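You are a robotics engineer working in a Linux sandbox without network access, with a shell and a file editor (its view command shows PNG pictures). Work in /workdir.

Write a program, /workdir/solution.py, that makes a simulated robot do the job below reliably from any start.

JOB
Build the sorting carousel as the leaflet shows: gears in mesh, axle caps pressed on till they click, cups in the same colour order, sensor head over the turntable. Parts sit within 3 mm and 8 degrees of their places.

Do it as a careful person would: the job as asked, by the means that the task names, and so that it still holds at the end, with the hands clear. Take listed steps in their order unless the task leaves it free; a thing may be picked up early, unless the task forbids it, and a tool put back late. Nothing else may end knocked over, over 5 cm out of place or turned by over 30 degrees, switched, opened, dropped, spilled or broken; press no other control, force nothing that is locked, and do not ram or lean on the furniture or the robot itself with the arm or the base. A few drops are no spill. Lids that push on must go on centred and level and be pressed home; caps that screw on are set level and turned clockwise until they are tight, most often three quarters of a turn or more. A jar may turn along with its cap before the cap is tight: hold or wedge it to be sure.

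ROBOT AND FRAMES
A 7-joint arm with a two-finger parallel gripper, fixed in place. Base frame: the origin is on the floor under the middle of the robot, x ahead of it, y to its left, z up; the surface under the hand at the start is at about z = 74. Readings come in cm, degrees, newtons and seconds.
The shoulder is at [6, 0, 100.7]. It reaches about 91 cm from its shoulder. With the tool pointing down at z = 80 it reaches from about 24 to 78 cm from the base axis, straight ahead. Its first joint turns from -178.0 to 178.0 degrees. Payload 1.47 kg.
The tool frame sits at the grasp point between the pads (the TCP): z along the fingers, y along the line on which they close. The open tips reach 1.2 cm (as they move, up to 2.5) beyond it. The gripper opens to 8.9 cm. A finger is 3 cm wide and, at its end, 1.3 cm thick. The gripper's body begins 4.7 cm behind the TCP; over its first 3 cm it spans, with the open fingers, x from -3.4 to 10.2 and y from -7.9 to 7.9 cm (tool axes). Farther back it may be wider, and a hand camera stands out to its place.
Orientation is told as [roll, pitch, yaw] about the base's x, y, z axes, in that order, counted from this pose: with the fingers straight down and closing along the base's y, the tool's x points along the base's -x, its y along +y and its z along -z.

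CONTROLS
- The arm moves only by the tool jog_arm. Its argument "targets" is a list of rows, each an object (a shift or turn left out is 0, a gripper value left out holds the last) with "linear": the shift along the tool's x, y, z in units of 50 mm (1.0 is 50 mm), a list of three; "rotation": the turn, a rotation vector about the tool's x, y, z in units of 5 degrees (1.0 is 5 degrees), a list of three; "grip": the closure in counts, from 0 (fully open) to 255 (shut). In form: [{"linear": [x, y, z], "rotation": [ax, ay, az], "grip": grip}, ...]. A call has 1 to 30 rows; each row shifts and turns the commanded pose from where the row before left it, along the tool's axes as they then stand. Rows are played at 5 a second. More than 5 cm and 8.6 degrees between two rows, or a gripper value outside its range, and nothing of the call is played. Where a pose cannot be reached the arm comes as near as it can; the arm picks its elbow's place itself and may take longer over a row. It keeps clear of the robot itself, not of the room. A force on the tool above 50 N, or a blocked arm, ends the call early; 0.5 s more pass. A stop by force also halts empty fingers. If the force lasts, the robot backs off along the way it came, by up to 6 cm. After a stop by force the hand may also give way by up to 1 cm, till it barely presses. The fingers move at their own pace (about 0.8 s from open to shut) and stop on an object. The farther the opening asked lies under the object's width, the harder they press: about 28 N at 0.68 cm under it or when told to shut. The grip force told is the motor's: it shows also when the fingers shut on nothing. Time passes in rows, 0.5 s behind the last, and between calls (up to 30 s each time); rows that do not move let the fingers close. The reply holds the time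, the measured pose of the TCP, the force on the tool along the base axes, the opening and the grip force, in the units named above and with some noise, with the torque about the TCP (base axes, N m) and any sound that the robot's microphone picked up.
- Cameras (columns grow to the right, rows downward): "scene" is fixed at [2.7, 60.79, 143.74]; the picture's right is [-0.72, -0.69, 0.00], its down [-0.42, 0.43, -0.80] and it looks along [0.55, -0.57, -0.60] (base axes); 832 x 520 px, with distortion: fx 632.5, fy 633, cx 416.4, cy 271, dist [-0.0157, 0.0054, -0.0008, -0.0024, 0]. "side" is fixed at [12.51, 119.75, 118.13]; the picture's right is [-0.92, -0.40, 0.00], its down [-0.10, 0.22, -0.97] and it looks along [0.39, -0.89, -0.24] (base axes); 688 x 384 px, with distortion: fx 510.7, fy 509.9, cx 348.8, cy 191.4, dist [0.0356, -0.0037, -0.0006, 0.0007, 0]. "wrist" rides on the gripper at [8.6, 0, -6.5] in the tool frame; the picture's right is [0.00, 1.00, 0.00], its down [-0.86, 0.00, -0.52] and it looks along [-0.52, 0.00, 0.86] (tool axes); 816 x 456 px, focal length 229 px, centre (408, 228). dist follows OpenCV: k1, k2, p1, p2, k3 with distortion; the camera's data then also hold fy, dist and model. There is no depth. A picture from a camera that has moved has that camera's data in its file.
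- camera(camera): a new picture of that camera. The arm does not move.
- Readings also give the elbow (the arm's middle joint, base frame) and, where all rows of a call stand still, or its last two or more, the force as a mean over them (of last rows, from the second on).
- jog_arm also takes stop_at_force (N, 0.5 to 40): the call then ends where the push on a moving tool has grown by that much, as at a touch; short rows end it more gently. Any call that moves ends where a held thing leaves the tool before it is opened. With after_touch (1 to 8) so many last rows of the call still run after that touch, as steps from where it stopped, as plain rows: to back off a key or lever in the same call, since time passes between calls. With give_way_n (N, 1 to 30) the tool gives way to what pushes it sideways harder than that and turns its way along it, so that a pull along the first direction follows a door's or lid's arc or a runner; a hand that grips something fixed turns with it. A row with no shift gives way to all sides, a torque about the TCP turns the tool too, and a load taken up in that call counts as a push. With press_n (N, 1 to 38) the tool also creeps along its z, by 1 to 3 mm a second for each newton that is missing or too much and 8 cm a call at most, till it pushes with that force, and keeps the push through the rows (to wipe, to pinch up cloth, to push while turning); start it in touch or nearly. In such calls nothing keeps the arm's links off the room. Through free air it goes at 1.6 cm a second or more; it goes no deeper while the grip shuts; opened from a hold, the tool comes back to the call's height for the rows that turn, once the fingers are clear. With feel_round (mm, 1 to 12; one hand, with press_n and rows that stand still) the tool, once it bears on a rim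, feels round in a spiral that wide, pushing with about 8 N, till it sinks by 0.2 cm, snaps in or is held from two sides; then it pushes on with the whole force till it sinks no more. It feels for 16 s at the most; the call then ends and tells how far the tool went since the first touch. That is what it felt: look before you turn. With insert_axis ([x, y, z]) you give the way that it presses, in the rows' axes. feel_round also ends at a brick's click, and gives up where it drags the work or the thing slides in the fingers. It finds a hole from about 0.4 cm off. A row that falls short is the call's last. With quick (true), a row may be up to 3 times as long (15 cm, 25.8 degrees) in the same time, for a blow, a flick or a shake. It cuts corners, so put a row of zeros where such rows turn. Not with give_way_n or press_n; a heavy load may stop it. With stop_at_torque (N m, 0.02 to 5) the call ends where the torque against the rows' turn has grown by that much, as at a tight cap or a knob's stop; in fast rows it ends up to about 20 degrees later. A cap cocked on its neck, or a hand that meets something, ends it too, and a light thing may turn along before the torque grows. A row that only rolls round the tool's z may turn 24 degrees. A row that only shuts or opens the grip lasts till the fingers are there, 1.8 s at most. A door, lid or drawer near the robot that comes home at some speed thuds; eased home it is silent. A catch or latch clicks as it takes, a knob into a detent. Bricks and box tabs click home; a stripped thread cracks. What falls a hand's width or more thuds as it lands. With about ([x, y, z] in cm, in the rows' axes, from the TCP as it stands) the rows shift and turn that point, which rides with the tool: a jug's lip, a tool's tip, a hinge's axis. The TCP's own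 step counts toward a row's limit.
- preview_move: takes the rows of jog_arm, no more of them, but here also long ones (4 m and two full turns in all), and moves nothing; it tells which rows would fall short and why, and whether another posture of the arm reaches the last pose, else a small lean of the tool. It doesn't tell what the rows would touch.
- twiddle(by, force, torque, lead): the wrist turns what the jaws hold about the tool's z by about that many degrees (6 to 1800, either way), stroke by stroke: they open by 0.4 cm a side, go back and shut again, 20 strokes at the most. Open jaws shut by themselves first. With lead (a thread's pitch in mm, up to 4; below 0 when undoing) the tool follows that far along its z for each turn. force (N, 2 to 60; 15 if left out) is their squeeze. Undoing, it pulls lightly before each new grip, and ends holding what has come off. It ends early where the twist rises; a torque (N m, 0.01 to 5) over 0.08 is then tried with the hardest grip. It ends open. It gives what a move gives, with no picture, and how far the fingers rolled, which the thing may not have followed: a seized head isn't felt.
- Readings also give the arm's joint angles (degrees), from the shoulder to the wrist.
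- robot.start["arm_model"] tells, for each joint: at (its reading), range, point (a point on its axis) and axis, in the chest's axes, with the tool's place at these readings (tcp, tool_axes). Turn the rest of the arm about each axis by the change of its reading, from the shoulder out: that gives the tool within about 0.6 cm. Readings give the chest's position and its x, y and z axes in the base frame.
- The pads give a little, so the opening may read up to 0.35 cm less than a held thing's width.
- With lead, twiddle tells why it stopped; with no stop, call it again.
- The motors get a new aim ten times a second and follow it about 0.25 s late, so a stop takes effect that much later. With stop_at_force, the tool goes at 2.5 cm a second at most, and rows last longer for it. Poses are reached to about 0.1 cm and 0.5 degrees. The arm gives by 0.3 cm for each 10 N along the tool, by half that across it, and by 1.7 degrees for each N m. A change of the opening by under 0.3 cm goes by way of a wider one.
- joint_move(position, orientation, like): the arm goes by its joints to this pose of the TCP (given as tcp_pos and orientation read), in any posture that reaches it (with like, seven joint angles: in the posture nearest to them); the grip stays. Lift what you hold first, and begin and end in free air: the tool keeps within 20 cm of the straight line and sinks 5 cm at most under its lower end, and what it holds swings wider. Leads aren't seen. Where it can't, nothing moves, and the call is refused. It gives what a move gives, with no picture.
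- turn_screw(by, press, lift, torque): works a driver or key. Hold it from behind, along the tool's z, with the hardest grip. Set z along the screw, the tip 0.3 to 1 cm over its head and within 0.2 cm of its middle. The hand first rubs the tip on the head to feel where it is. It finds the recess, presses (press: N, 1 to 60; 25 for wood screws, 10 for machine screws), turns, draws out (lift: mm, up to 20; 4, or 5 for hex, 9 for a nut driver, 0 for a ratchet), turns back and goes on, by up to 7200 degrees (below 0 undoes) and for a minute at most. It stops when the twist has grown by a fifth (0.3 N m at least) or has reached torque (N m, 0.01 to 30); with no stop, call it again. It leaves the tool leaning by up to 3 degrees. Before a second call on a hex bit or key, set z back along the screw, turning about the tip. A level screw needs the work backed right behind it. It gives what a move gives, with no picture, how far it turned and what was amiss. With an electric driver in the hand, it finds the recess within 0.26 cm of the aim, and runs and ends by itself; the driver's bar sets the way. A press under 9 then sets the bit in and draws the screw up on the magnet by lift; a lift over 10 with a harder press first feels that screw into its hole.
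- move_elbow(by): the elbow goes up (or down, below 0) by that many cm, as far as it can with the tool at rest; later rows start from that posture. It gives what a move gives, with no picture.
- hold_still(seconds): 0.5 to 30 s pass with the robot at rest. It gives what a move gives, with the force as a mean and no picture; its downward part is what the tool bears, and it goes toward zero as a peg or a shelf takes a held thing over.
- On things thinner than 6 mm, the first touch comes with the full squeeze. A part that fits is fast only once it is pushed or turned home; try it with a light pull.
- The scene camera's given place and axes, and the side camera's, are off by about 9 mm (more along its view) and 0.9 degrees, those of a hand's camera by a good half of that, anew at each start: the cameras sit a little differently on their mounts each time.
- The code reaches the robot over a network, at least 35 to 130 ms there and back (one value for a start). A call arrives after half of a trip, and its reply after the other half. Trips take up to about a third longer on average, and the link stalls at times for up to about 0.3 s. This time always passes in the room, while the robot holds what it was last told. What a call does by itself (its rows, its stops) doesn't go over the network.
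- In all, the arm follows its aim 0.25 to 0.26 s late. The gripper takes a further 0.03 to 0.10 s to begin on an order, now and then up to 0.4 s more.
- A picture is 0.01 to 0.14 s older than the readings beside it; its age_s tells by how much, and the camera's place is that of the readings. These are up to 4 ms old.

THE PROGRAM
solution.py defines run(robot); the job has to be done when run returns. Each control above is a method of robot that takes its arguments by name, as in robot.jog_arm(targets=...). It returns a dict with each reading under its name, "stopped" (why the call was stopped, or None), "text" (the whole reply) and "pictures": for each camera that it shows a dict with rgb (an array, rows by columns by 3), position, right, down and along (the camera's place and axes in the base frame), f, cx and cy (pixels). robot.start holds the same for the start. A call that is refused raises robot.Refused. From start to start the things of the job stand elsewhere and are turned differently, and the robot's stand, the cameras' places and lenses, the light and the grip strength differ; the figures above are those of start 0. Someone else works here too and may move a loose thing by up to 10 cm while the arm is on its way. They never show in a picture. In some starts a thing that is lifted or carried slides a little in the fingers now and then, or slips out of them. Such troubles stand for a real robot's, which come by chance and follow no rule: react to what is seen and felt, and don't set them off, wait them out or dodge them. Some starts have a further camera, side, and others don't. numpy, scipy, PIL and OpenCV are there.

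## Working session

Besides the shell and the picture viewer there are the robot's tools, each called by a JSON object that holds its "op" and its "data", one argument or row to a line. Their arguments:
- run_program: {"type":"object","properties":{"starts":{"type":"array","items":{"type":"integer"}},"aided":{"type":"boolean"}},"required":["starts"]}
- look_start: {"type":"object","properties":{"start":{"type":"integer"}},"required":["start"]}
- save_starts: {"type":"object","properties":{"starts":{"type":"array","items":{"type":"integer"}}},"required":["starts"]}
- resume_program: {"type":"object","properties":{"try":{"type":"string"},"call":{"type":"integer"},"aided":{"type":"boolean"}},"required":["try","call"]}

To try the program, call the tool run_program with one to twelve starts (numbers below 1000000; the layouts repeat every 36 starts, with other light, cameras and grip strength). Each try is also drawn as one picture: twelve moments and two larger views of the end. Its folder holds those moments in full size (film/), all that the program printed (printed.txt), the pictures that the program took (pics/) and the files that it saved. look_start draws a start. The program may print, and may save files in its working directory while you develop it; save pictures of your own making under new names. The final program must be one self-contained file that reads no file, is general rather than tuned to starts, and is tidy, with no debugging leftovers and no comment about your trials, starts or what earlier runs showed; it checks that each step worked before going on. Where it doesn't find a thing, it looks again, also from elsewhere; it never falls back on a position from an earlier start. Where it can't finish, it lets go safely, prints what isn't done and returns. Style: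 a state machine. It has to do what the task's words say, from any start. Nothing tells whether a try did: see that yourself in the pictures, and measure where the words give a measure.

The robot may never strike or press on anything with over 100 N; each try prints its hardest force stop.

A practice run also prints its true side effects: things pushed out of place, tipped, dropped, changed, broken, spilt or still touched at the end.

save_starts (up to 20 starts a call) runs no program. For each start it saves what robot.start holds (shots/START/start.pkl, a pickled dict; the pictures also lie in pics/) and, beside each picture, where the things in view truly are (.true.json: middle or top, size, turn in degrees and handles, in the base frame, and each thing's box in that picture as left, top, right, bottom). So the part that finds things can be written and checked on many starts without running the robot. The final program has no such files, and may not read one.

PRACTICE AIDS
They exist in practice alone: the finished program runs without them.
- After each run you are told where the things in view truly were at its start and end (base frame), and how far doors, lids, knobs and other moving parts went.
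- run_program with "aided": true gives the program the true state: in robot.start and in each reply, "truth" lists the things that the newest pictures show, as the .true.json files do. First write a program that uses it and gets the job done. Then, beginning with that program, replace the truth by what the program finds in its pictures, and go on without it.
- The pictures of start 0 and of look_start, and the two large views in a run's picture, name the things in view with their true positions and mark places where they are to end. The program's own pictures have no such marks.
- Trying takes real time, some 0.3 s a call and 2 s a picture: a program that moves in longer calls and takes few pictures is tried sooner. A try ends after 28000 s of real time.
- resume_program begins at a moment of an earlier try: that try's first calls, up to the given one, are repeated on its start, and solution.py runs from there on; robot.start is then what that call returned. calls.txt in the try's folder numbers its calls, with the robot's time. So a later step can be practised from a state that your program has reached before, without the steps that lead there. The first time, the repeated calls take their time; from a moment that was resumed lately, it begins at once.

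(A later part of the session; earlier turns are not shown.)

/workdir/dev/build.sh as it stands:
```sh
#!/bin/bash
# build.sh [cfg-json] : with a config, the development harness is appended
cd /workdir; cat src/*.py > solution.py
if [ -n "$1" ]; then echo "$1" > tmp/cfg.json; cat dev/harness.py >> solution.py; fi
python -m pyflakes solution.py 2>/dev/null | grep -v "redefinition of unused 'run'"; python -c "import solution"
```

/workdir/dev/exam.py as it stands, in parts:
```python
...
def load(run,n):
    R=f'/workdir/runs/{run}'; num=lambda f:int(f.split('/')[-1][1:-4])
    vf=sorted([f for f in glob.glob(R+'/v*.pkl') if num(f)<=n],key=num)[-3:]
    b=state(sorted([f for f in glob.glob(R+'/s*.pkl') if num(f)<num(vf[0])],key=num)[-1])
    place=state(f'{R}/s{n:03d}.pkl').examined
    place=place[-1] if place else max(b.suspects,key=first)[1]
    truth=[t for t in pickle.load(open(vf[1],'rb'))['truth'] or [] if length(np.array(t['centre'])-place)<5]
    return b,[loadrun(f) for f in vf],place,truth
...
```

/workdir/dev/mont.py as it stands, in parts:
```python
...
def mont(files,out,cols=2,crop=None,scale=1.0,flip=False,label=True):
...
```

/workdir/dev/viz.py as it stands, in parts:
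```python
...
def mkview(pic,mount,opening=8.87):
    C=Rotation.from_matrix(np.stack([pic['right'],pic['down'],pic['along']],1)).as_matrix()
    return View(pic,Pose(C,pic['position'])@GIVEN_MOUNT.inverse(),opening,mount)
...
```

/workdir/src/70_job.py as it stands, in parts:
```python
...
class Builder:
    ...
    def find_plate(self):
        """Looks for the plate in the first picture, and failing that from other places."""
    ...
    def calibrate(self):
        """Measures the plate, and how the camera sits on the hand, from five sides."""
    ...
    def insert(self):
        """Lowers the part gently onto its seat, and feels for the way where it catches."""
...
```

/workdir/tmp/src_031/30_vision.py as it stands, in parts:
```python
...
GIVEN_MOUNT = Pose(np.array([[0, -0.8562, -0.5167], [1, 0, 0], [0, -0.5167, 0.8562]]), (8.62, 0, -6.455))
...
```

```bash
cd /workdir && dev/build.sh '{}' && cat > dev/recal.py <<'E'
"""Calibration again, from the pictures of a plain run."""
import sys,glob,json; sys.path.insert(0,'/workdir/dev')
from viz import *
def pic(f):
    d=json.load(open(f[:-4]+'.json')); d['rgb']=cv2.imread(f)[:,:,::-1].copy(); return d
def views_of(run,a=1,b=6):
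    fs=sorted(glob.glob(f'/workdir/runs/{run}/pics/*wrist.png'))
    return mkview(pic(fs[0]),GIVEN_MOUNT),[mkview(pic(f),GIVEN_MOUNT) for f in fs[a:b]]
if __name__=='__main__':
  for run in sys.argv[1:]:
    v0,views=views_of(run); g=find_plate(v0)
    fit,mount=calibrate(views,g)
    print(run,'guess',g.t[:2],g.yaw,'match %.2f'%fit.match,fit.count,fit.numbers,'plate',fit.pose.t[:2],'%.2f'%fit.pose.yaw)
E
python dev/recal.py 032_start28 032_start29 032_start30 032_start34 032_start35 032_start79; grep -h "^calibrate" runs/03[01]*/log.txt | cut -c1-150
```

```text
032_start28 guess [67. -7.] 93.0 match 0.94 2849 [-0.951  1.641 -3.01   0.203  0.803  0.156 -0.092 -0.275  2.1  ] plate [66.049 -5.359] -90.01
032_start29 guess [60.  4.] 87.0 match 0.86 3053 [ 1.035  0.68   2.714 -0.122 -0.257  0.395  0.303  0.832  0.094] plate [61.035  4.68 ] -90.29
032_start30 guess [60.5  2.5] 99.0 match 0.94 3055 [ 0.365  2.123 -8.94   0.522 -0.257  0.632  0.357  0.442  0.512] plate [60.865  4.623] -89.94
032_start34 guess [63.5  4.5] 87.0 match 0.96 3096 [ 2.424  0.213  2.942 -0.508 -0.106 -0.432  0.104  0.81  -1.242] plate [65.924  4.713] -90.06
032_start35 guess [66.  0.] 90.0 match 0.93 2993 [ 0.034 -0.462 -0.001 -0.021 -0.134 -0.239  0.042 -0.167  0.876] plate [66.034 -0.462] -90.00
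032_start79 guess [66. -5.] 87.0 match 0.95 2956 [-0.03  -0.291  3.068 -0.059  0.195  0.385 -0.467 -0.044  0.4  ] plate [65.97  -5.291] -89.93
calibrate [None] ->11 cpu 2.0 match 0.88 [-0.02 -0.88 -3.17  0.5  -0.4   0.24 -0.39  0.3  -0.01] plate [70.98 -5.38 74.  ] -90.17
calibrate [None] ->11 cpu 1.6 match 0.86 [-0.01  0.63  3.12  0.16  0.55 -0.71 -0.2   0.28  1.27] plate [55.99  4.63 74.  ] -89.88
calibrate [None] ->11 cpu 1.5 match 0.93 [ 0.49 -0.34  0.   -0.34 -0.65  0.13  0.08 -0.25 -0.27] plate [60.99  4.66 74.  ] -90.00
calibrate [None] ->11 cpu 1.5 match 0.93 [ 0.99 -0.37 -0.07 -0.59 -0.24 -0.02 -0.49  0.19 -0.73] plate [60.99 -5.37 74.  ] -90.07
calibrate [None] ->11 cpu 1.5 match 0.95 [-0.01  0.64 -3.08 -0.3   0.41  0.07  0.38 -0.26  0.08] plate [ 65.99 -10.36  74.  ] -90.08
calibrate [None] ->11 cpu 1.6 match 0.91 [-2.04  0.15 -3.04  0.3  -0.03  0.36 -0.2  -1.   -0.05] plate [60.96  4.65 74.  ] -90.04
calibrate [None] ->11 cpu 2.0 match 0.92 [-0.51  0.1  -2.86 -0.26 -0.32  0.5   0.11 -0.31  0.1 ] plate [55.99 -0.4  74.  ] -89.86
calibrate [None] ->11 cpu 2.2 match 0.96 [ 0.5   0.15  3.17 -0.21  0.14 -0.39  0.11  0.1   0.05] plate [56.   -5.35 74.  ] -89.83
calibrate [None] ->11 cpu 2.1 match 0.95 [ 1.   -0.36  0.07 -0.09 -0.16 -0.33  0.04  0.34 -0.07] plate [56.   -0.36 74.  ] -89.93
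calibrate [None] ->11 cpu 1.4 match 0.93 [-1.02  0.63 -0.15  0.02  0.23  0.16  0.64 -0.59 -0.2 ] plate [ 60.98 -10.37  74.  ] -90.15
calibrate [None] ->11 cpu 1.9 match 0.92 [ 1.01  0.63 -2.96 -0.24  0.12 -0.12  0.22  0.14 -0.99] plate [71.01  4.63 74.  ] -89.96
calibrate [None] ->11 cpu 2.0 match 0.95 [-0.16 -0.17 -0.23 -0.13 -0.58 -0.3   0.04 -0.17  0.34] plate [39.84 39.33 74.  ] -45.23
calibrate [None] ->11 cpu 2.2 match 0.94 [ 0.98 -0.2   0.11 -0.61 -0.12  0.48 -0.33  0.08 -0.33] plate [53.98 32.3  74.  ] -44.89
calibrate [None] ->11 cpu 2.1 match 0.86 [-0.   -0.35 -0.01 -0.11 -0.66  0.08  0.08 -0.43 -0.99] plate [66.    9.65 74.  ] -90.01
calibrate [None] ->11 cpu 2.2 match 0.84 [ 0.   -0.88 -2.74  0.36 -0.22 -0.17 -0.47  0.24 -0.01] plate [71.   -5.38 74.  ] -89.74
calibrate [None] ->11 cpu 2.2 match 0.94 [ 0.99 -0.38  0.04 -0.59 -0.16 -0.12 -0.53  0.2  -0.74] plate [60.99 -5.38 74.  ] -89.96
calibrate [None] ->13 cpu 2.0 match 0.93 [ 0.5   0.14 -0.09  0.05  0.04  0.29 -0.03 -0.09 -0.47] plate [66.    4.64 74.  ] -90.09
calibrate [None] ->11 cpu 2.2 match 0.94 [-0.49 -0.38 -0.02 -0.02 -0.05  0.26  0.02 -0.08  0.87] plate [61.01  9.62 74.  ] -90.02
calibrate [None] ->11 cpu 2.2 match 0.89 [-0.97  0.64 -2.92  0.28  0.11 -0.3   0.26 -0.49 -0.22] plate [66.03 -0.36 74.  ] -89.92
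calibrate [None] ->11 cpu 2.1 match 0.93 [ 0.47  0.2  -2.84  0.09  0.18 -0.5  -0.34  0.16  0.29] plate [ 65.97 -10.3   74.  ] -89.84
calibrate [None] ->11 cpu 2.2 match 0.89 [ 0.47  0.15 -0.11 -0.25  0.44 -0.17 -0.22 -0.14 -0.39] plate [60.97 -5.35 74.  ] -90.11
calibrate [None] ->11 cpu 2.2 match 0.93 [ 0.03 -0.4   3.25  0.32 -0.01 -0.42 -0.4   0.27 -0.29] plate [ 61.03 -10.4   74.  ] -89.75
calibrate [None] ->11 cpu 2.1 match 0.93 [0.5  1.13 2.68 0.07 0.59 0.35 0.16 0.56 0.09] plate [66.    4.63 74.  ] -90.32
calibrate [None] ->11 cpu 2.2 match 0.95 [-0.55 -0.18 -0.01 -0.23 -0.05 -0.04 -0.24 -0.27  0.08] plate [53.95 32.32 74.  ] -45.01
```

```bash
cd /workdir && cat src/30_vision.py | sed -n 1,166p
```

```text
# ---------------------------------------------------------------- fitting shapes to pictures

GIVEN_MOUNT = Pose(np.array([[0, -0.8562, -0.5167], [1, 0, 0], [0, -0.5167, 0.8562]]), (8.62, 0, -6.455))


def tip_reach(opening):
    """How far the fingertips, which swing on links, reach beyond the grasp point."""
    return float(np.sqrt(5.5 ** 2 - (opening / 2 - 0.89) ** 2) - 3.0)


def finger_bodies(opening):
    """The pads, fingers, links and palm that stand in the wrist camera's picture."""
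    tip, y = tip_reach(opening), opening / 2
    bodies = [box((-3.8, 3.8), (-5.5, 5.5), (-8, -4.9))]
    for side in (1, -1):
        bodies.append(box((-1.5, 1.5), side * np.array([y, y + 0.75]), (tip - 3, tip)))
        bodies.append(box((-1.5, 1.5), side * np.array([y, y + 1.5]), (tip - 5, tip - 1)))
        bodies.append(np.vstack([box((-1.9, 1.9), side * np.array([y, y + 3.8]), (tip - 6, tip - 3.8)),
                                 box((-1.9, 1.9), side * np.array([1.0, 5.0]), (-7, -6))]))
    return bodies


class View:
    """A wrist picture, with the tool's pose and the camera's mount on the tool."""

    def __init__(self, picture, tool, opening, mount):
        self.rgb = np.asarray(picture['rgb'], np.float32)
        self.focal = picture['f']
        self.centre = np.array([picture['cx'], picture['cy']]) - 0.5
        self.tool, self.mount = tool, mount
        self.fingers = finger_bodies(opening)
        self.smooth = cv2.GaussianBlur(self.rgb, (0, 0), 0.6)

    @property
    def camera(self):
        return self.tool @ self.mount

    def pixels(self):
        return np.stack(np.meshgrid(np.arange(self.rgb.shape[1]), np.arange(self.rgb.shape[0])), -1)

    def project(self, points, mount=None):
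        camera = self.tool @ (mount or self.mount)
        q = (np.asarray(points) - camera.t) @ camera.R
        return q[..., :2] / np.maximum(q[..., 2:], 0.01) * self.focal + self.centre

    def on_plane(self, pixels, z):
        """Where the rays through the pixels meet the level plane at height z."""
        flat = (np.asarray(pixels) - self.centre) / self.focal
        rays = np.concatenate([flat, np.ones_like(flat[..., :1])], -1) @ self.camera.R.T
        return self.camera.t + rays * (z - self.camera.t[2]) / np.minimum(rays[..., 2:], -0.01)

    def fill(self, bodies):
        """A mask of the pixels that convex bodies, each given by its corners, cover."""
        mask = np.zeros(self.rgb.shape[:2], np.uint8)
        for corners in bodies:
            pixels = np.clip(self.project(corners), -2e4, 2e4)
            cv2.fillConvexPoly(mask, cv2.convexHull((pixels * 16).round().astype(np.int32)), 1, shift=4)
        return mask

    def silhouette(self, shape, pose):
        return self.fill(pose(corners) for corners in shape.hulls)

    def open_view(self):
        """The pixels that are clear of the hand and of the picture's border."""
        hand = self.fill(self.tool(body) for body in self.fingers)
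        return cv2.dilate(hand, np.ones((5, 5)), borderType=cv2.BORDER_CONSTANT, borderValue=1) == 0

    @staticmethod
    def mask_at(mask, pixels):
        grid = np.clip(pixels, -9, 9999).astype(np.float32)
        return cv2.remap(mask.view(np.uint8), grid[..., 0], grid[..., 1], cv2.INTER_NEAREST) > 0

    def shows(self, points):
        return self.mask_at(self.open_view, self.project(points)[None])[0]

    def sample(self, pixels):
        grid = pixels.astype(np.float32)
        return cv2.remap(self.smooth, grid[..., 0], grid[..., 1], cv2.INTER_LINEAR, borderMode=cv2.BORDER_REPLICATE)

    def contrast(self, pixels, normals, shades, span=0.7):
        """The step in colour across edges; the last axis but one runs over the edges."""
        step = self.sample(pixels - span * normals) - self.sample(pixels + span * normals)
        return np.where(step @ np.ones(3, np.float32) * shades >= 0, length(step) / np.sqrt(3), 0.0)

    def edges(self, shape, pose, others=()):
        """The shape's visible edge points (own frame), their picture normals and shades."""
        eye = self.camera.t
        own, directions, outward, shades = shape.edges(pose.inverse()(eye))
        if not len(own):
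            return own, np.zeros((0, 2)), shades
        points = pose(own)
        seen = self.shows(points)
        for other, place in others:
            back = place.inverse()
            seen[seen] = ~other.hides(back(points[seen]), back(eye), 0.0)
        pixels = self.project(points)
        along = unit(self.project(pose(own + 0.01 * directions)) - pixels)
        normals = np.c_[along[:, 1], -along[:, 0]]
        out = self.project(pose(own + 0.01 * outward)) - pixels
        normals *= np.where((normals * out).sum(1) < 0, -1, 1)[:, None]
        return own[seen], normals[seen], shades[seen]

    def nearest_edges(self, pixels, normals, shades, reach):
        """How far along each normal the picture's edge lies, a weight for it, and whether it darkens there."""
        offsets = np.linspace(-reach, reach, int(4 * reach) + 1)
        strength = self.contrast(pixels + offsets[:, None, None] * normals, normals[None], shades)
        inner = strength[1:-1]
        peaks = np.where((inner > strength[:-2]) & (inner >= strength[2:]), inner, 0)
        nearness = np.exp(-(offsets[1:-1, None] / (0.8 * reach)) ** 2)
        k, i = np.argmax(np.sqrt(peaks) * nearness, axis=0), np.arange(len(pixels))
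        before, top, after = strength[k, i], strength[k + 1, i], strength[k + 2, i]
        fraction = np.clip(0.5 * (before - after) / np.minimum(before - 2 * top + after, -1e-6), -0.5, 0.5)
        miss = offsets[k + 1] + fraction * (offsets[1] - offsets[0])
        inside, outside = self.sample(pixels + (miss + [[-1], [1]])[..., None] * normals).mean(-1)
        return miss, peaks[k, i] / (peaks[k, i] + 15), np.tanh((inside - outside) / 10)


class Fit:
    """A shape's pose in a picture. match is the share of its edges that the picture bears out."""

    def __init__(self, pose, match, count, numbers):
        self.pose, self.match, self.count, self.numbers = pose, match, count, numbers


def fit_edges(views, shape, model, numbers, spreads, reaches=(3, 3, 2, 2, 1.5, 1.5), others=()):
    """Moves a shape till its edges lie on those in the pictures.

    model(numbers) gives the shape's pose and the camera's mount (None: as it is); spreads say
    how far each number is expected to lie from zero. One more unknown is the blur's bloom, by
    which every edge appears shifted toward its darker side.
    """
    numbers, stiffness = np.array(numbers, float), np.array([*spreads, 0.25]) ** -2
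    match = count = 0
    for reach in reaches:
        pose, mount = model(numbers)
        nudged = [model(numbers + 1e-3 * e) for e in np.eye(len(numbers))]
        rows = []
        for view in views:
            view.mount = mount or view.mount
            own, normals, shades = view.edges(shape, pose, others)
            if len(own) >= 10:
                pixels = view.project(pose(own))
                miss, weight, darkening = view.nearest_edges(pixels, normals, shades, reach)
                slopes = [((view.project(p(own), m) - pixels) * normals).sum(1) / 1e-3 for p, m in nudged]
                rows.append(np.column_stack([miss, weight, *slopes, darkening]))
        if not rows:
            return Fit(pose, 0.0, 0, numbers)
        rows = np.vstack(rows)
        miss, weight, slope, left = rows[:, 0], rows[:, 1], rows[:, 2:], rows[:, 0]
        for _ in range(4):
            w = weight / (1 + (left / (0.3 * reach)) ** 2) ** 2
            step = np.linalg.solve(slope.T * w @ slope + np.diag(stiffness),
                                   slope.T * w @ miss - stiffness * [*numbers, 0])
            left = miss - slope @ step
        numbers += step[:-1]
        match, count = float(np.mean((abs(left) < 0.8) & (weight > 0.25))), len(miss)
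    return Fit(model(numbers)[0], match, count, numbers)


def on_level(pose):
    """A model for fit_edges: the pose shifted along x and y, and turned about the vertical."""
    return lambda n: (pose.turned((0, 0, n[2]), pose.t).moved((n[0], n[1], 0)), None)
```

```bash
cd /workdir && cat dev/mont.py; cat > dev/wrist.py <<'E'
"""A montage of a run's wrist pictures from a to b (file numbers)."""
import sys,glob,cv2,numpy as np,json
sys.path.insert(0,'dev')
from mont import mont
run,a,b=sys.argv[1],int(sys.argv[2]),int(sys.argv[3]); ims=[]
for f in sorted(glob.glob(f'runs/{run}/pics/*wrist.png')):
    n=int(f.split('/')[-1].split('_')[0])
    if a<=n<=b:
        im=cv2.imread(f)[90:380,218:598].copy(); im=np.clip(255*(im/255.)**0.75,0,255).astype(np.uint8)
        cv2.putText(im,str(n),(5,18),0,0.6,(0,0,255),2); ims.append(im)
mont(ims,'tmp/a.png',cols=4)
E
ls runs/032_start29/pics/*wrist.png | sed 's/.*\///;s/_.*//' | head -70 | tr '\n' ' '; echo; grep camera runs/032_start29/calls.txt | head -70 | awk '{printf "%s ",$1}'
```

```text
import cv2,numpy as np,sys
def mont(files,out,cols=2,crop=None,scale=1.0,flip=False,label=True):
    ims=[]
    for f in files:
        im=cv2.imread(f) if isinstance(f,str) else f
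        if crop: im=im[crop[1]:crop[3],crop[0]:crop[2]]
        if flip: im=im[::-1,::-1]
        im=cv2.resize(im,None,fx=scale,fy=scale,interpolation=cv2.INTER_CUBIC if scale>=1 else cv2.INTER_AREA)
        if label and isinstance(f,str): cv2.putText(im,f.split('/')[-1][:-4],(3,14),0,0.5,(0,0,255),1)
        ims.append(im)
    while len(ims)%cols: ims.append(np.zeros_like(ims[0]))
    cv2.imwrite(out,np.vstack([np.hstack(ims[i:i+cols]) for i in range(0,len(ims),cols)]))
000 004 007 009 012 014 017 020 023 026 029 032 035 048 051 053 056 059 066 068 080 083 090 092 101 103 109 112 130 132 134 136 139 146 157 159 166 168 180 183 189 205 207 209 212 215 220 229 231 233 240 243 251 253 255 261 264 273 275 277 284 286 297 299 307 310 334 336 338 340 
3 5 7 9 11 13 15 17 19 21 23 25 35 37 39 41 43 48 50 60 62 68 70 78 80 85 87 102 104 106 108 110 117 127 129 135 137 148 150 156 170 172 174 176 178 183 191 193 195 202 204 212 214 216 221 224 232 234 236 243 245 255 257 265 267 290 292 294 296 298 
```

```bash
cd /workdir && python dev/wrist.py 032_start29 35 132
```

```text
(no output)
```

View /workdir/tmp/a.png

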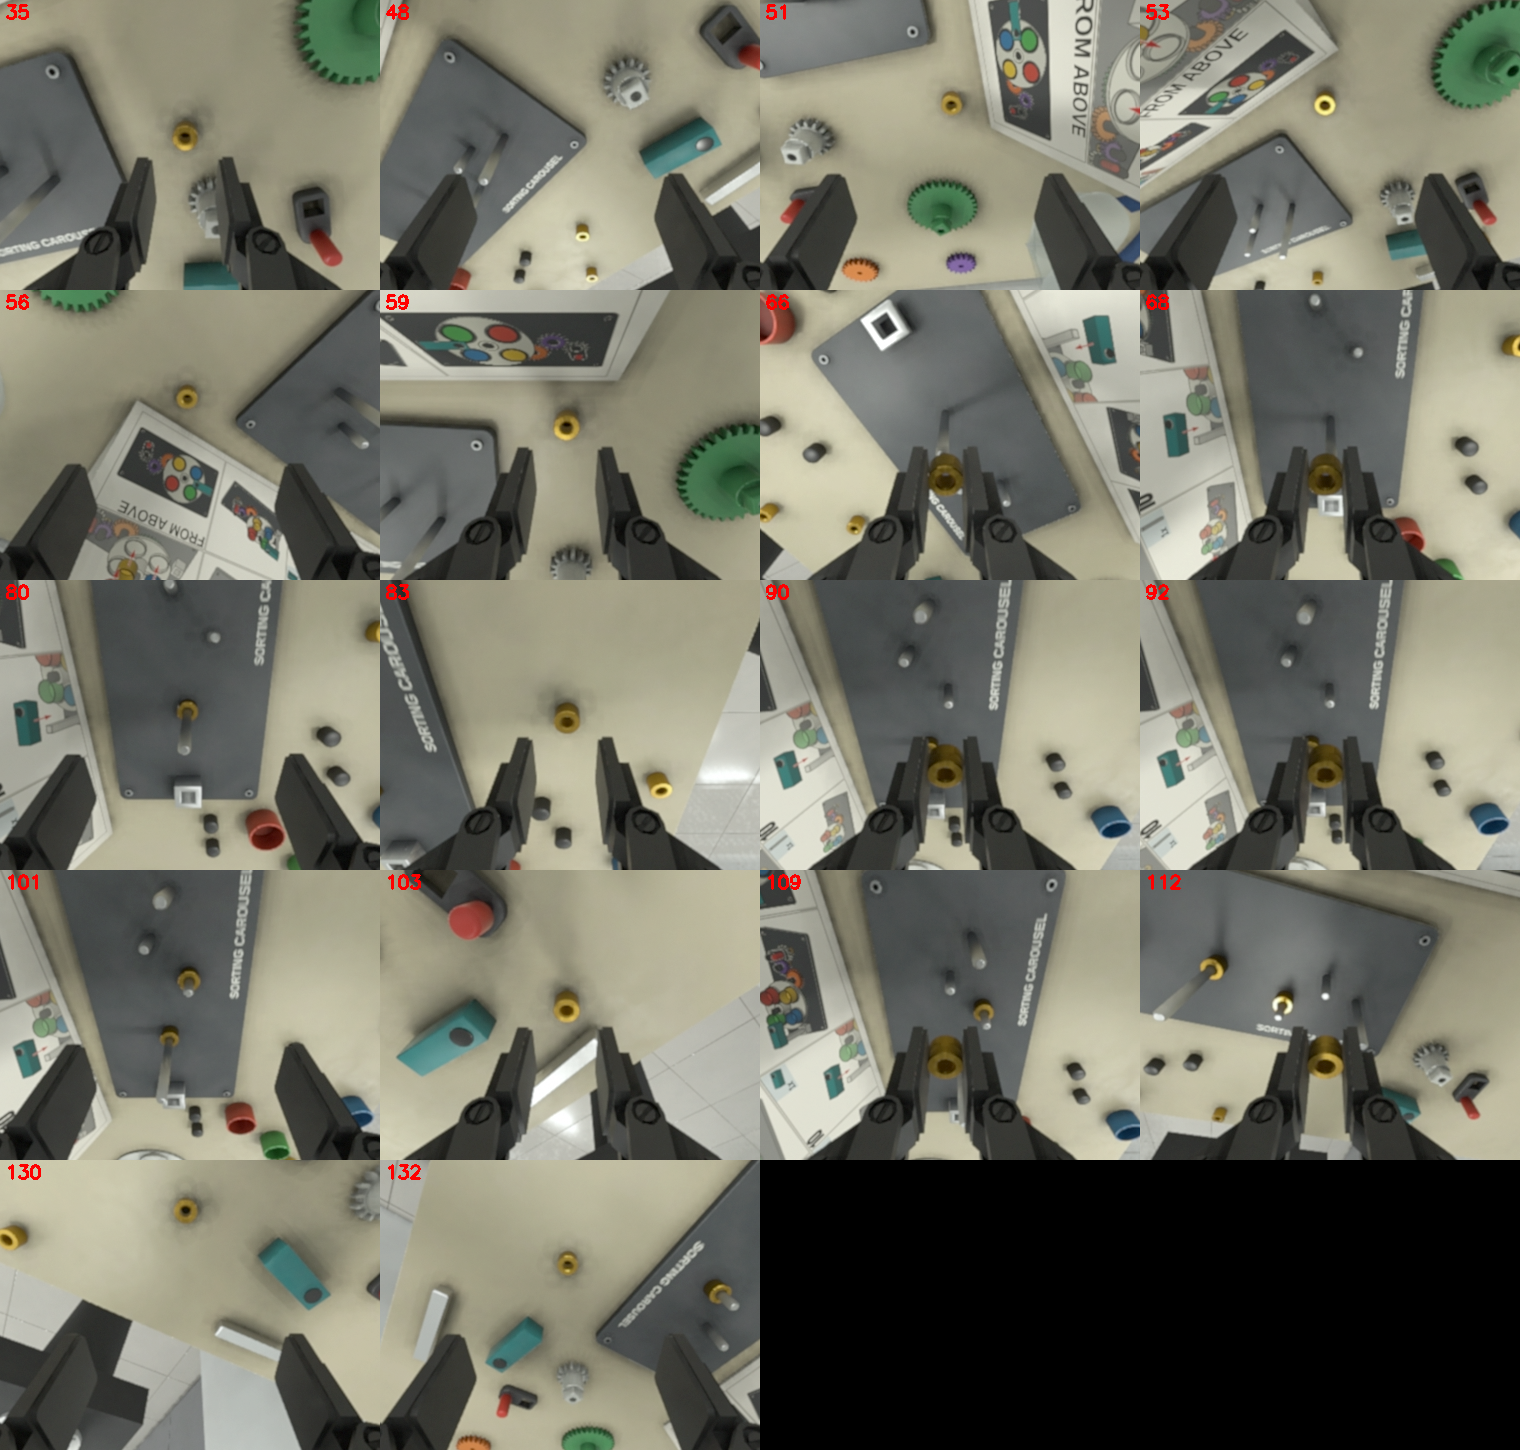

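{"op": "run_program", "data": {
  "starts": [29,34,79,31,65,82,83,84]
}}

```text
start 29: the program ran to its end; ended at 2385 s after 815 calls; force stops 0; side effects: none; picture: runs/033_start29/film.png
truly, at the start (base frame, cm): large gear middle [65.6, -27.7, 75.9], turned -155.0 degrees; medium gear middle [50.6, -38.8, 74.5], turned 71.0 degrees; small gear middle [65.8, -39.7, 74.5], turned 169.0 degrees; pinion middle [54.9, -15.7, 75.9], turned -106.0 degrees; brass bush middle [37.1, 8.3, 74.7], turned -122.0 degrees; brass bush middle [61.0, -15.1, 74.7], turned 59.0 degrees; brass bush middle [44.8, 1.7, 74.7], turned -63.0 degrees; brass bush middle [42.1, -22.3, 74.7], turned -20.0 degrees; turntable middle [66.0, 39.3, 75.5], turned 124.0 degrees; red sorting cup middle [52.4, 22.6, 75.2], turned 132.0 degrees; green sorting cup middle [46.6, 29.3, 75.2], turned 9.0 degrees; blue sorting cup middle [37.9, 21.4, 75.2], turned -135.0 degrees; yellow sorting cup middle [43.2, 36.8, 75.2], turned 131.0 degrees; crank handle middle [51.1, -23.3, 75.8], turned -180.0 degrees; square mast middle [38.1, -17.1, 74.7], turned 3.0 degrees; sensor head middle [46.5, -14.4, 75.2], turned -103.0 degrees
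truly, at the end (base frame, cm): large gear middle [61.0, 8.2, 78.3], turned -88.0 degrees; medium gear middle [59.0, 2.0, 76.9], turned -3.0 degrees; small gear middle [62.0, -1.4, 76.9], turned 86.0 degrees; pinion middle [60.2, -4.7, 78.3], turned 178.0 degrees; brass bush middle [60.3, -4.7, 75.7], turned -127.0 degrees; brass bush middle [61.0, 8.2, 75.7], turned -21.0 degrees; brass bush middle [59.0, 2.0, 75.7], turned -41.0 degrees; turntable middle [61.0, 8.2, 80.8], turned 5.0 degrees; red sorting cup middle [64.2, 5.4, 81.0], turned 25.0 degrees; green sorting cup middle [63.8, 11.4, 81.0], turned 32.0 degrees; blue sorting cup middle [57.8, 11.0, 81.0], turned 168.0 degrees; yellow sorting cup middle [58.3, 4.9, 81.0], turned -6.0 degrees; crank handle middle [58.8, -4.6, 81.1], turned 178.0 degrees; square mast middle [61.0, 16.7, 80.1], turned 180.0 degrees; sensor head middle [61.0, 14.3, 84.5], turned -90.0 degrees; axle cap middle [62.0, -1.4, 78.3], turned 118.0 degrees
large gear: the part is not to be seen on its seat
cap for the medium gear: the cap did not snap on
cap for the small gear: the cap did not snap on
cap for the large gear: the cap did not snap on
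cap for the large gear: the cap did not snap on
red cup: nothing of the right width is between the fingers
sensor head: the part does not go home
sensor head: the part does not go home
sensor head: the part does not go home
sensor head: the part does not go home
sensor head: the part does not go home
sensor head: the part does not go home
The carousel is built.
real 2545 calls 814

start 34: the program ran to its end; ended at 1070 s after 467 calls; force stops 0; side effects: none; picture: runs/033_start34/film.png
truly, at the start (base frame, cm): large gear middle [68.4, -18.2, 75.9], turned 143.0 degrees; medium gear middle [63.0, -40.7, 74.5], turned 96.0 degrees; small gear middle [52.4, -32.6, 74.5], turned 9.0 degrees; pinion middle [49.6, -13.9, 75.9], turned -176.0 degrees; brass bush middle [44.1, -8.2, 74.7], turned 94.0 degrees; brass bush middle [75.5, -4.1, 74.7], turned 69.0 degrees; brass bush middle [53.4, 10.0, 74.7], turned -14.0 degrees; brass bush middle [49.4, 3.6, 74.7], turned -100.0 degrees; turntable middle [68.9, 34.3, 75.5], turned -75.0 degrees; red sorting cup middle [45.2, 34.5, 75.2], turned -98.0 degrees; green sorting cup middle [55.4, 35.6, 75.2], turned 5.0 degrees; blue sorting cup middle [43.3, 13.7, 75.2], turned 164.0 degrees; yellow sorting cup middle [51.3, 16.9, 75.2], turned 59.0 degrees; crank handle middle [58.9, -26.6, 75.8], turned -79.0 degrees; square mast middle [43.8, -21.0, 74.7], turned 8.0 degrees; sensor head middle [46.9, -2.2, 75.2], turned -152.0 degrees
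truly, at the end (base frame, cm): large gear middle [66.0, 8.2, 78.3], turned 3.0 degrees; medium gear middle [64.0, 2.0, 76.9], turned -80.0 degrees; small gear middle [67.0, -1.4, 76.9], turned 137.0 degrees; pinion middle [65.2, -4.7, 78.3], turned 173.0 degrees; brass bush middle [65.2, -4.7, 75.7], turned 105.0 degrees; brass bush middle [66.0, 8.2, 75.7], turned -3.0 degrees; brass bush middle [64.0, 2.0, 75.7], turned -20.0 degrees; brass bush middle [67.0, -1.4, 75.7], turned -92.0 degrees; turntable middle [66.0, 8.2, 80.8], turned -178.0 degrees; red sorting cup middle [69.2, 5.2, 81.0], turned -162.0 degrees; green sorting cup middle [69.0, 11.3, 81.0], turned 64.0 degrees; blue sorting cup middle [62.8, 11.1, 81.0], turned 105.0 degrees; yellow sorting cup middle [63.1, 5.0, 81.0], turned 93.0 degrees; crank handle middle [63.8, -4.6, 81.1], turned 174.0 degrees; square mast middle [66.0, 16.6, 80.1], turned 180.0 degrees; sensor head middle [66.0, 14.3, 84.5], turned -90.0 degrees
bush for the pinion: the part has left the fingers
mast: the arm did not get there (stopped in row 13: the held thing left the tool; the commanded pose is now the measured one)
The carousel is built.
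real 1204 calls 466

start 79: the program ran to its end; ended at 957 s after 398 calls; force stops 0; side effects: none; picture: runs/033_start79/film.png
truly, at the start (base frame, cm): large gear middle [69.1, -32.3, 75.9], turned 123.0 degrees; medium gear middle [74.0, -46.8, 74.5], turned 3.0 degrees; small gear middle [63.3, -44.6, 74.5], turned 12.0 degrees; pinion middle [54.5, -49.9, 75.9], turned 112.0 degrees; brass bush middle [78.3, 1.3, 74.7], turned 101.0 degrees; brass bush middle [44.2, -33.0, 74.7], turned 145.0 degrees; brass bush middle [40.7, -42.3, 74.7], turned 61.0 degrees; brass bush middle [44.1, -4.0, 74.7], turned 168.0 degrees; turntable middle [79.3, 26.0, 75.5], turned -137.0 degrees; red sorting cup middle [62.2, 11.5, 75.2], turned -98.0 degrees; green sorting cup middle [53.4, -6.6, 75.2], turned -73.0 degrees; blue sorting cup middle [57.8, 33.2, 75.2], turned -63.0 degrees; yellow sorting cup middle [51.2, 10.6, 75.2], turned 106.0 degrees; crank handle middle [42.4, -19.9, 75.8], turned 136.0 degrees; square mast middle [53.3, -23.1, 74.7], turned 5.0 degrees; sensor head middle [50.8, -38.8, 75.2], turned -160.0 degrees
truly, at the end (base frame, cm): large gear middle [66.0, -1.8, 78.3], turned 179.0 degrees; medium gear middle [64.0, -8.0, 76.9], turned 143.0 degrees; small gear middle [67.0, -11.4, 76.9], turned -4.0 degrees; pinion middle [65.2, -14.7, 78.3], turned 175.0 degrees; brass bush middle [66.0, -1.8, 75.7], turned -16.0 degrees; brass bush middle [67.0, -11.4, 75.7], turned 127.0 degrees; brass bush middle [65.2, -14.7, 75.7], turned 90.0 degrees; brass bush middle [64.0, -8.0, 75.7], turned -162.0 degrees; turntable middle [66.0, -1.8, 80.8], turned -90.0 degrees; red sorting cup middle [69.0, -4.8, 81.0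], turned 98.0 degrees; green sorting cup middle [69.1, 1.2, 81.0], turned -29.0 degrees; blue sorting cup middle [63.0, 1.2, 81.0], turned -122.0 degrees; yellow sorting cup middle [63.0, -4.8, 81.0], turned 136.0 degrees; crank handle middle [63.8, -14.6, 81.1], turned 175.0 degrees; square mast middle [66.0, 6.7, 80.1], turned 180.0 degrees; sensor head middle [66.0, 4.3, 84.5], turned -90.0 degrees
getting ready: the pictures of the plate do not agree
bush for the large gear: the arm did not get there (stopped in row 8: the held thing left the tool; the commanded pose is now the measured one)
bush for the medium gear: nothing of the right width is between the fingers
crank: the arm did not get there (stopped in row 9: the held thing left the tool; the commanded pose is now the measured one)
The carousel is built.
real 1070 calls 397

start 31: the program ran to its end; ended at 1051 s after 456 calls; force stops 0; side effects: none; picture: runs/033_start31/film.png
truly, at the start (base frame, cm): large gear middle [74.9, -11.2, 75.9], turned 30.0 degrees; medium gear middle [68.4, -26.4, 74.5], turned 43.0 degrees; small gear middle [62.3, -15.3, 74.5], turned -78.0 degrees; pinion middle [79.2, -32.2, 75.9], turned -158.0 degrees; brass bush middle [56.8, 34.9, 74.7], turned -136.0 degrees; brass bush middle [77.9, -20.8, 74.7], turned 128.0 degrees; brass bush middle [45.9, 14.6, 74.7], turned 92.0 degrees; brass bush middle [53.0, 6.5, 74.7], turned 19.0 degrees; turntable middle [73.8, 41.7, 75.5], turned 25.0 degrees; red sorting cup middle [58.3, 26.7, 75.2], turned 107.0 degrees; green sorting cup middle [57.4, 17.1, 75.2], turned 151.0 degrees; blue sorting cup middle [53.4, 40.7, 75.2], turned 34.0 degrees; yellow sorting cup middle [60.5, 41.4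, 75.2], turned -18.0 degrees; crank handle middle [55.3, -12.6, 75.8], turned 74.0 degrees; square mast middle [48.4, -14.5, 74.7], turned -5.0 degrees; sensor head middle [57.5, -2.3, 75.2], turned -154.0 degrees
truly, at the end (base frame, cm): large gear middle [71.0, 13.2, 78.3], turned 90.0 degrees; medium gear middle [69.0, 6.9, 76.9], turned -39.0 degrees; small gear middle [72.0, 3.6, 76.9], turned -114.0 degrees; pinion middle [70.3, 0.3, 78.3], turned -9.0 degrees; brass bush middle [69.0, 7.0, 75.7], turned 149.0 degrees; brass bush middle [70.2, 0.3, 75.7], turned 161.0 degrees; brass bush middle [72.0, 3.6, 75.7], turned 90.0 degrees; brass bush middle [71.0, 13.2, 75.7], turned -35.0 degrees; turntable middle [71.0, 13.2, 80.8], turned 89.0 degrees; red sorting cup middle [74.0, 10.2, 81.0], turned -178.0 degrees; green sorting cup middle [74.2, 16.2, 81.0], turned -179.0 degrees; blue sorting cup middle [68.1, 16.2, 81.0], turned -56.0 degrees; yellow sorting cup middle [68.0, 10.2, 81.0], turned -4.0 degrees; crank handle middle [68.9, 0.5, 81.1], turned 171.0 degrees; square mast middle [71.0, 21.7, 80.1], turned 0.0 degrees; sensor head middle [71.0, 19.4, 84.5], turned -90.0 degrees
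bush for the small gear: the arm did not get there (stopped in row 9: the held thing left the tool; the commanded pose is now the measured one)
mast: the arm did not get there (stopped in row 7: the held thing left the tool; the commanded pose is now the measured one)
The carousel is built.
real 1139 calls 455

start 65: the program ran to its end; ended at 854 s after 378 calls; force stops 0; side effects: none; picture: runs/033_start65/film.png
truly, at the start (base frame, cm): large gear middle [65.5, -27.8, 75.9], turned -155.0 degrees; medium gear middle [50.6, -38.8, 74.5], turned 71.0 degrees; small gear middle [65.8, -39.8, 74.5], turned 169.0 degrees; pinion middle [54.9, -15.8, 75.9], turned -106.0 degrees; brass bush middle [37.1, 8.3, 74.7], turned -122.0 degrees; brass bush middle [61.0, -15.1, 74.7], turned 59.0 degrees; brass bush middle [44.8, 1.6, 74.7], turned -63.0 degrees; brass bush middle [42.1, -22.3, 74.7], turned -20.0 degrees; turntable middle [66.0, 39.3, 75.5], turned 124.0 degrees; red sorting cup middle [52.4, 22.6, 75.2], turned 132.0 degrees; green sorting cup middle [46.6, 29.3, 75.2], turned 9.0 degrees; blue sorting cup middle [37.9, 21.4, 75.2], turned -135.0 degrees; yellow sorting cup middle [43.2, 36.8, 75.2], turned 131.0 degrees; crank handle middle [51.1, -23.4, 75.8], turned -180.0 degrees; square mast middle [38.1, -17.1, 74.7], turned 3.0 degrees; sensor head middle [46.5, -14.4, 75.2], turned -103.0 degrees
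truly, at the end (base frame, cm): large gear middle [61.0, 8.2, 78.3], turned -89.0 degrees; medium gear middle [59.0, 2.0, 76.9], turned -21.0 degrees; small gear middle [62.0, -1.4, 76.9], turned 109.0 degrees; pinion middle [60.2, -4.7, 78.3], turned -4.0 degrees; brass bush middle [60.2, -4.7, 75.7], turned -144.0 degrees; brass bush middle [61.0, 8.2, 75.7], turned 108.0 degrees; brass bush middle [59.0, 2.0, 75.7], turned -75.0 degrees; brass bush middle [62.0, -1.4, 75.7], turned -62.0 degrees; turntable middle [61.0, 8.2, 80.8], turned 180.0 degrees; red sorting cup middle [64.1, 5.1, 81.0], turned 39.0 degrees; green sorting cup middle [64.1, 11.3, 81.0], turned 38.0 degrees; blue sorting cup middle [58.0, 11.2, 81.0], turned 150.0 degrees; yellow sorting cup middle [57.9, 5.2, 81.0], turned 129.0 degrees; crank handle middle [58.8, -4.6, 81.1], turned 176.0 degrees; square mast middle [61.0, 16.6, 80.1], turned 180.0 degrees; sensor head middle [61.0, 14.3, 84.5], turned -90.0 degrees
bush for the medium gear: the arm did not get there (stopped in row 21: the held thing left the tool; the commanded pose is now the measured one)
The carousel is built.
real 990 calls 377

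start 82: the program ran to its end; ended at 826 s after 366 calls; force stops 0; side effects: none; picture: runs/033_start82/film.png
truly, at the start (base frame, cm): large gear middle [65.7, -13.2, 75.9], turned -56.0 degrees; medium gear middle [67.0, -30.4, 74.5], turned 85.0 degrees; small gear middle [59.1, -23.8, 74.5], turned -9.0 degrees; pinion middle [52.1, -24.4, 75.9], turned 114.0 degrees; brass bush middle [41.6, 4.4, 74.7], turned -100.0 degrees; brass bush middle [70.5, 0.6, 74.7], turned 152.0 degrees; brass bush middle [45.1, 34.2, 74.7], turned 168.0 degrees; brass bush middle [45.6, 3.1, 74.7], turned -99.0 degrees; turntable middle [68.8, 41.1, 75.5], turned -15.0 degrees; red sorting cup middle [45.8, 40.1, 75.2], turned 110.0 degrees; green sorting cup middle [46.7, 24.5, 75.2], turned 127.0 degrees; blue sorting cup middle [45.9, 10.0, 75.2], turned -174.0 degrees; yellow sorting cup middle [39.4, 14.4, 75.2], turned -82.0 degrees; crank handle middle [48.5, -12.2, 75.8], turned 32.0 degrees; square mast middle [41.4, -19.5, 74.7], turned -19.0 degrees; sensor head middle [39.8, -30.5, 75.2], turned 14.0 degrees
truly, at the end (base frame, cm): large gear middle [61.0, 13.2, 78.3], turned -179.0 degrees; medium gear middle [59.0, 7.0, 76.9], turned 15.0 degrees; small gear middle [62.0, 3.6, 76.9], turned 110.0 degrees; pinion middle [60.3, 0.3, 78.3], turned -5.0 degrees; brass bush middle [62.0, 3.6, 75.7], turned -95.0 degrees; brass bush middle [61.0, 13.2, 75.7], turned 66.0 degrees; brass bush middle [60.2, 0.3, 75.7], turned 111.0 degrees; brass bush middle [59.0, 7.0, 75.7], turned -125.0 degrees; turntable middle [61.0, 13.2, 80.8], turned -89.0 degrees; red sorting cup middle [64.1, 10.1, 81.0], turned 20.0 degrees; green sorting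 cup middle [64.0, 16.3, 81.0], turned 158.0 degrees; blue sorting cup middle [58.0, 16.1, 81.0], turned 126.0 degrees; yellow sorting cup middle [58.0, 10.2, 81.0], turned -68.0 degrees; crank handle middle [58.8, 0.4, 81.1], turned 175.0 degrees; square mast middle [61.0, 21.7, 80.1], turned 180.0 degrees; sensor head middle [61.0, 19.4, 84.5], turned -90.0 degrees
The carousel is built.
real 936 calls 365

start 83: the program ran to its end; ended at 778 s after 357 calls; force stops 0; side effects: none; picture: runs/033_start83/film.png
truly, at the start (base frame, cm): large gear middle [70.0, -13.7, 75.9], turned 136.0 degrees; medium gear middle [72.6, -24.8, 74.5], turned -110.0 degrees; small gear middle [48.0, -31.3, 74.5], turned 77.0 degrees; pinion middle [51.9, -17.4, 75.9], turned -170.0 degrees; brass bush middle [44.4, 10.5, 74.7], turned -46.0 degrees; brass bush middle [48.3, 26.0, 74.7], turned 20.0 degrees; brass bush middle [48.5, -12.0, 74.7], turned -145.0 degrees; brass bush middle [56.9, -8.5, 74.7], turned 139.0 degrees; turntable middle [69.9, 34.5, 75.5], turned -161.0 degrees; red sorting cup middle [50.4, 37.4, 75.2], turned 80.0 degrees; green sorting cup middle [53.3, 10.4, 75.2], turned 159.0 degrees; blue sorting cup middle [41.8, 26.9, 75.2], turned 51.0 degrees; yellow sorting cup middle [50.3, 49.5, 75.2], turned 114.0 degrees; crank handle middle [45.7, 20.1, 75.8], turned 151.0 degrees; square mast middle [47.1, -3.1, 74.7], turned 12.0 degrees; sensor head middle [55.7, -29.5, 75.2], turned 114.0 degrees
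truly, at the end (base frame, cm): large gear middle [66.0, 13.2, 78.3], turned 0.0 degrees; medium gear middle [64.0, 7.0, 76.9], turned 160.0 degrees; small gear middle [67.0, 3.6, 76.9], turned 19.0 degrees; pinion middle [65.2, 0.3, 78.3], turned -5.0 degrees; brass bush middle [65.3, 0.3, 75.7], turned -67.0 degrees; brass bush middle [67.0, 3.6, 75.7], turned 11.0 degrees; brass bush middle [64.0, 7.0, 75.7], turned -149.0 degrees; brass bush middle [66.0, 13.2, 75.7], turned 81.0 degrees; turntable middle [66.0, 13.2, 80.8], turned 90.0 degrees; red sorting cup middle [69.1, 10.1, 81.0], turned -11.0 degrees; green sorting cup middle [69.1, 16.2, 81.0], turned -171.0 degrees; blue sorting cup middle [63.0, 16.2, 81.0], turned -23.0 degrees; yellow sorting cup middle [63.0, 10.2, 81.0], turned 159.0 degrees; crank handle middle [63.8, 0.4, 81.1], turned 175.0 degrees; square mast middle [66.0, 21.6, 80.1], turned 0.0 degrees; sensor head middle [66.0, 19.3, 84.5], turned -90.0 degrees
The carousel is built.
real 896 calls 356

start 84: the program ran to its end; ended at 853 s after 397 calls; force stops 0; side effects: none; picture: runs/033_start84/film.png
truly, at the start (base frame, cm): large gear middle [41.0, -8.5, 75.9], turned 97.0 degrees; medium gear middle [55.4, -36.2, 74.5], turned 147.0 degrees; small gear middle [43.1, -32.2, 74.5], turned 134.0 degrees; pinion middle [51.1, -19.8, 75.9], turned -57.0 degrees; brass bush middle [40.9, -19.0, 74.7], turned -12.0 degrees; brass bush middle [42.7, 21.0, 74.7], turned -146.0 degrees; brass bush middle [45.4, -18.5, 74.7], turned -160.0 degrees; brass bush middle [56.0, -28.6, 74.7], turned -124.0 degrees; turntable middle [68.6, 38.6, 75.5], turned 41.0 degrees; red sorting cup middle [41.4,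 34.6, 75.2], turned 109.0 degrees; green sorting cup middle [65.6, 17.5, 75.2], turned 33.0 degrees; blue sorting cup middle [34.2, 20.3, 75.2], turned -93.0 degrees; yellow sorting cup middle [45.7, 26.7, 75.2], turned -141.0 degrees; crank handle middle [39.7, 10.4, 75.8], turned 27.0 degrees; square mast middle [34.2, -20.9, 74.7], turned 20.0 degrees; sensor head middle [33.5, -35.5, 75.2], turned -80.0 degrees
truly, at the end (base frame, cm): large gear middle [56.0, 8.2, 78.3], turned 180.0 degrees; medium gear middle [54.0, 2.0, 76.9], turned 70.0 degrees; small gear middle [57.0, -1.4, 76.9], turned 108.0 degrees; pinion middle [55.2, -4.7, 78.3], turned -4.0 degrees; brass bush middle [57.0, -1.4, 75.7], turned 6.0 degrees; brass bush middle [56.0, 8.2, 75.7], turned -134.0 degrees; turntable middle [56.0, 8.2, 80.8], turned 90.0 degrees; red sorting cup middle [59.1, 5.2, 81.0], turned 12.0 degrees; green sorting cup middle [59.0, 11.2, 81.0], turned 63.0 degrees; blue sorting cup middle [53.0, 11.2, 81.0], turned -172.0 degrees; yellow sorting cup middle [53.0, 5.2, 81.0], turned -128.0 degrees; crank handle middle [53.8, -4.6, 81.1], turned 176.0 degrees; square mast middle [56.0, 16.6, 80.1], turned 180.0 degrees; sensor head middle [56.0, 14.3, 84.5], turned -90.0 degrees; axle cap middle [56.0, 8.2, 83.2], turned -143.0 degrees; axle cap middle [57.0, -1.4, 78.3], turned -98.0 degrees
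blue cup: the arm did not get there (stopped in row 12: the held thing left the tool; the commanded pose is now the measured one)
The carousel is built.
real 993 calls 396
```

```bash
cd /workdir; grep -hE "^calibrate" runs/033_start{29,34,79}/log.txt | cut -c1-160; grep -h "camera off" runs/033_start29/log.txt | sed -n '1,8p;30,33p' ; echo; grep -h "camera off" runs/033_start65/log.txt | sed -n '1,4p'; grep -E "^(approach|carry|insert|check)" runs/033_start29/log.txt | head -24 | cut -c1-190
```

```text
calibrate [None] ->11 cpu 2.0 match 0.85 [ 1.21  0.64  2.71 -0.08 -0.27  0.4   0.31  0.81  0.18] plate [61.21  4.64 74.  ] -90.29
calibrate [None] ->11 cpu 2.2 match 0.96 [ 2.18  0.16  3.09 -0.42 -0.02 -0.58  0.07  0.81 -1.14] plate [66.18  4.66 74.  ] -89.91
calibrate [None] ->11 cpu 1.1 no report Att
calibrate [None] ->24 cpu 2.0 match 0.94 [-0.    0.63 -2.86 -0.05  0.28  0.33 -0.5  -0.04  0.4 ] plate [66.   -5.37 74.  ] -89.86
    #3 camera off [0.4  0.03 0.1 ] 1.7s
    #5 camera off [ 0.14 -0.14 -0.04] 1.4s
    #7 camera off [ 0.33 -0.12 -0.01] 1.0s
    #9 camera off [0.28 0.2  0.  ] 1.4s
    #11 camera off [ 0.07  0.14 -0.01] 1.0s
    #13 camera off [0.42 0.09 0.07] 1.2s
    #15 camera off [0.35 0.17 0.06] 1.3s
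    #17 camera off [0.39 0.15 0.05] 1.3s
    #119 camera off [ 0.37 -0.1   0.02] 1.2s
    #121 camera off [ 0.41  0.08 -0.03] 1.0s
    #123 camera off [ 0.33 -0.12 -0.01] 1.0s
    #125 camera off [0.23 0.2  0.02] 0.9s

    #3 camera off [0.01 0.04 0.02] 1.4s
    #5 camera off [ 0.01  0.01 -0.  ] 1.6s
    #7 camera off [0.01 0.01 0.04] 1.2s
    #9 camera off [0.01 0.04 0.01] 1.2s
approach [bush for the large gear] ->25 cpu 12.5 [ 61.18 -15.11  74.69] yaw 0.0 sure 0.73 cost 2.69 lean 10 twist -0
carry [bush for the large gear] ->32 cpu 1.7 cost 2.20 drop 1.3 twist 69 still 0.23 n=99 [ 0.03  0.    0.02 -0.05  0.  ] slid 0.55 [-0.22  0.   -0.45  0.83]
carry [bush for the large gear] ->34 cpu 1.6 cost 3.00 drop 2.0 twist 99 still 0.67 n=96 [ 0.01  0.01 -0.02  0.02  0.  ] slid 0.69 [ 0.06  0.   -0.07 -0.2 ]
insert [bush for the large gear] ->39 cpu 0.1 gap 1.11
check [bush for the large gear] ->43 cpu 0.2 match [0.79, 0.78, 0.64] n=148 [-0.01 -0.01  0.07  0.11 -0.14  0.  ]
approach [bush for the medium gear] ->45 cpu 4.6 [44.98  1.68 74.69] yaw -0.0 sure 0.97 cost 0.94 lean 0 twist 92
carry [bush for the medium gear] ->51 cpu 1.3 cost 0.91 drop 0.4 twist 92 still 0.11 n=98 [ 0.03 -0.    0.03  0.   -0.  ] slid 0.70 [-0.38 -0.    0.08  0.64]
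carry [bush for the medium gear] ->53 cpu 1.2 cost 0.70 drop 0.4 twist 77 still 0.75 n=102 [-0.01 -0.    0.01  0.09  0.  ] slid 0.76 [-0.02 -0.    0.02  0.33]
insert [bush for the medium gear] ->59 cpu 0.0 gap -0.21
check [bush for the medium gear] ->63 cpu 0.2 match [0.74, 0.33, 0.45] n=145 [ 0.03  0.    0.    0.05  0.52 -0.  ]
approach [bush for the small gear] ->65 cpu 6.1 [ 42.27 -22.29  74.69] yaw 0.0 sure 0.86 cost 0.94 lean 0 twist 13
carry [bush for the small gear] ->71 cpu 1.6 cost 0.74 drop 0.4 twist 89 still 0.26 n=99 [ 0.02  0.    0.02 -0.01  0.  ] slid 0.65 [-0.03  0.02 -0.52 -5.96]
carry [bush for the small gear] ->73 cpu 1.5 cost 1.95 drop 1.3 twist 89 still 0.72 n=97 [ 0.01  0.01 -0.01  0.12  0.  ] slid 0.74 [ 0.04 -0.   -0.04  0.36]
insert [bush for the small gear] ->78 cpu 0.0 gap 0.45
check [bush for the small gear] ->82 cpu 0.2 match [0.51, 0.42, 0.47] n=148 [ 0.01  0.02  0.04 -0.12  0.26 -0.  ]
approach [bush for the pinion] ->84 cpu 3.9 [37.32  8.3  74.69] yaw -0.0 sure 0.93 cost 0.94 lean 0 twist 90
carry [bush for the pinion] ->89 cpu 1.6 cost 0.85 drop 0.4 twist 100 still 0.27 n=100 [ 0.04 -0.    0.04  0.02 -0.  ] slid 0.78 [-0.41  0.01  0.04  0.73]
carry [bush for the pinion] ->91 cpu 1.6 cost 0.71 drop 0.4 twist 85 still 0.68 n=102 [-0.   -0.    0.01  0.04  0.  ] slid 0.68 [-0.02 -0.    0.02  0.09]
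insert [bush for the pinion] ->95 cpu 0.1 gap -0.25
check [bush for the pinion] ->99 cpu 0.2 match [0.55, 0.35, 0.32] n=148 [ 0.02  0.01  0.03 -0.04  0.36  0.  ]
approach [large gear] ->101 cpu 4.9 [ 65.75 -27.7   75.9 ] yaw 24.9 sure 0.77 cost 0.13 lean 0 twist 85
carry [large gear] ->107 cpu 3.3 cost 0.00 drop 0 twist 54 still 0.73 n=506 [-0.08  0.01 -0.06  0.33  0.6 ] slid 0.73 [ 0.   -0.    0.    0.29]
insert [large gear] ->115 cpu 0.1 gap -0.05
check [large gear] ->125 cpu 2.5 match [0.44, 0.41, 0.26, 0.38, 0.31, 0.19, 0.32, 0.25, 0.17, 0.34, 0.26, 0.27] n=852 [ 0.03 -0.    0.06  0.14  0.46  2.29]
```

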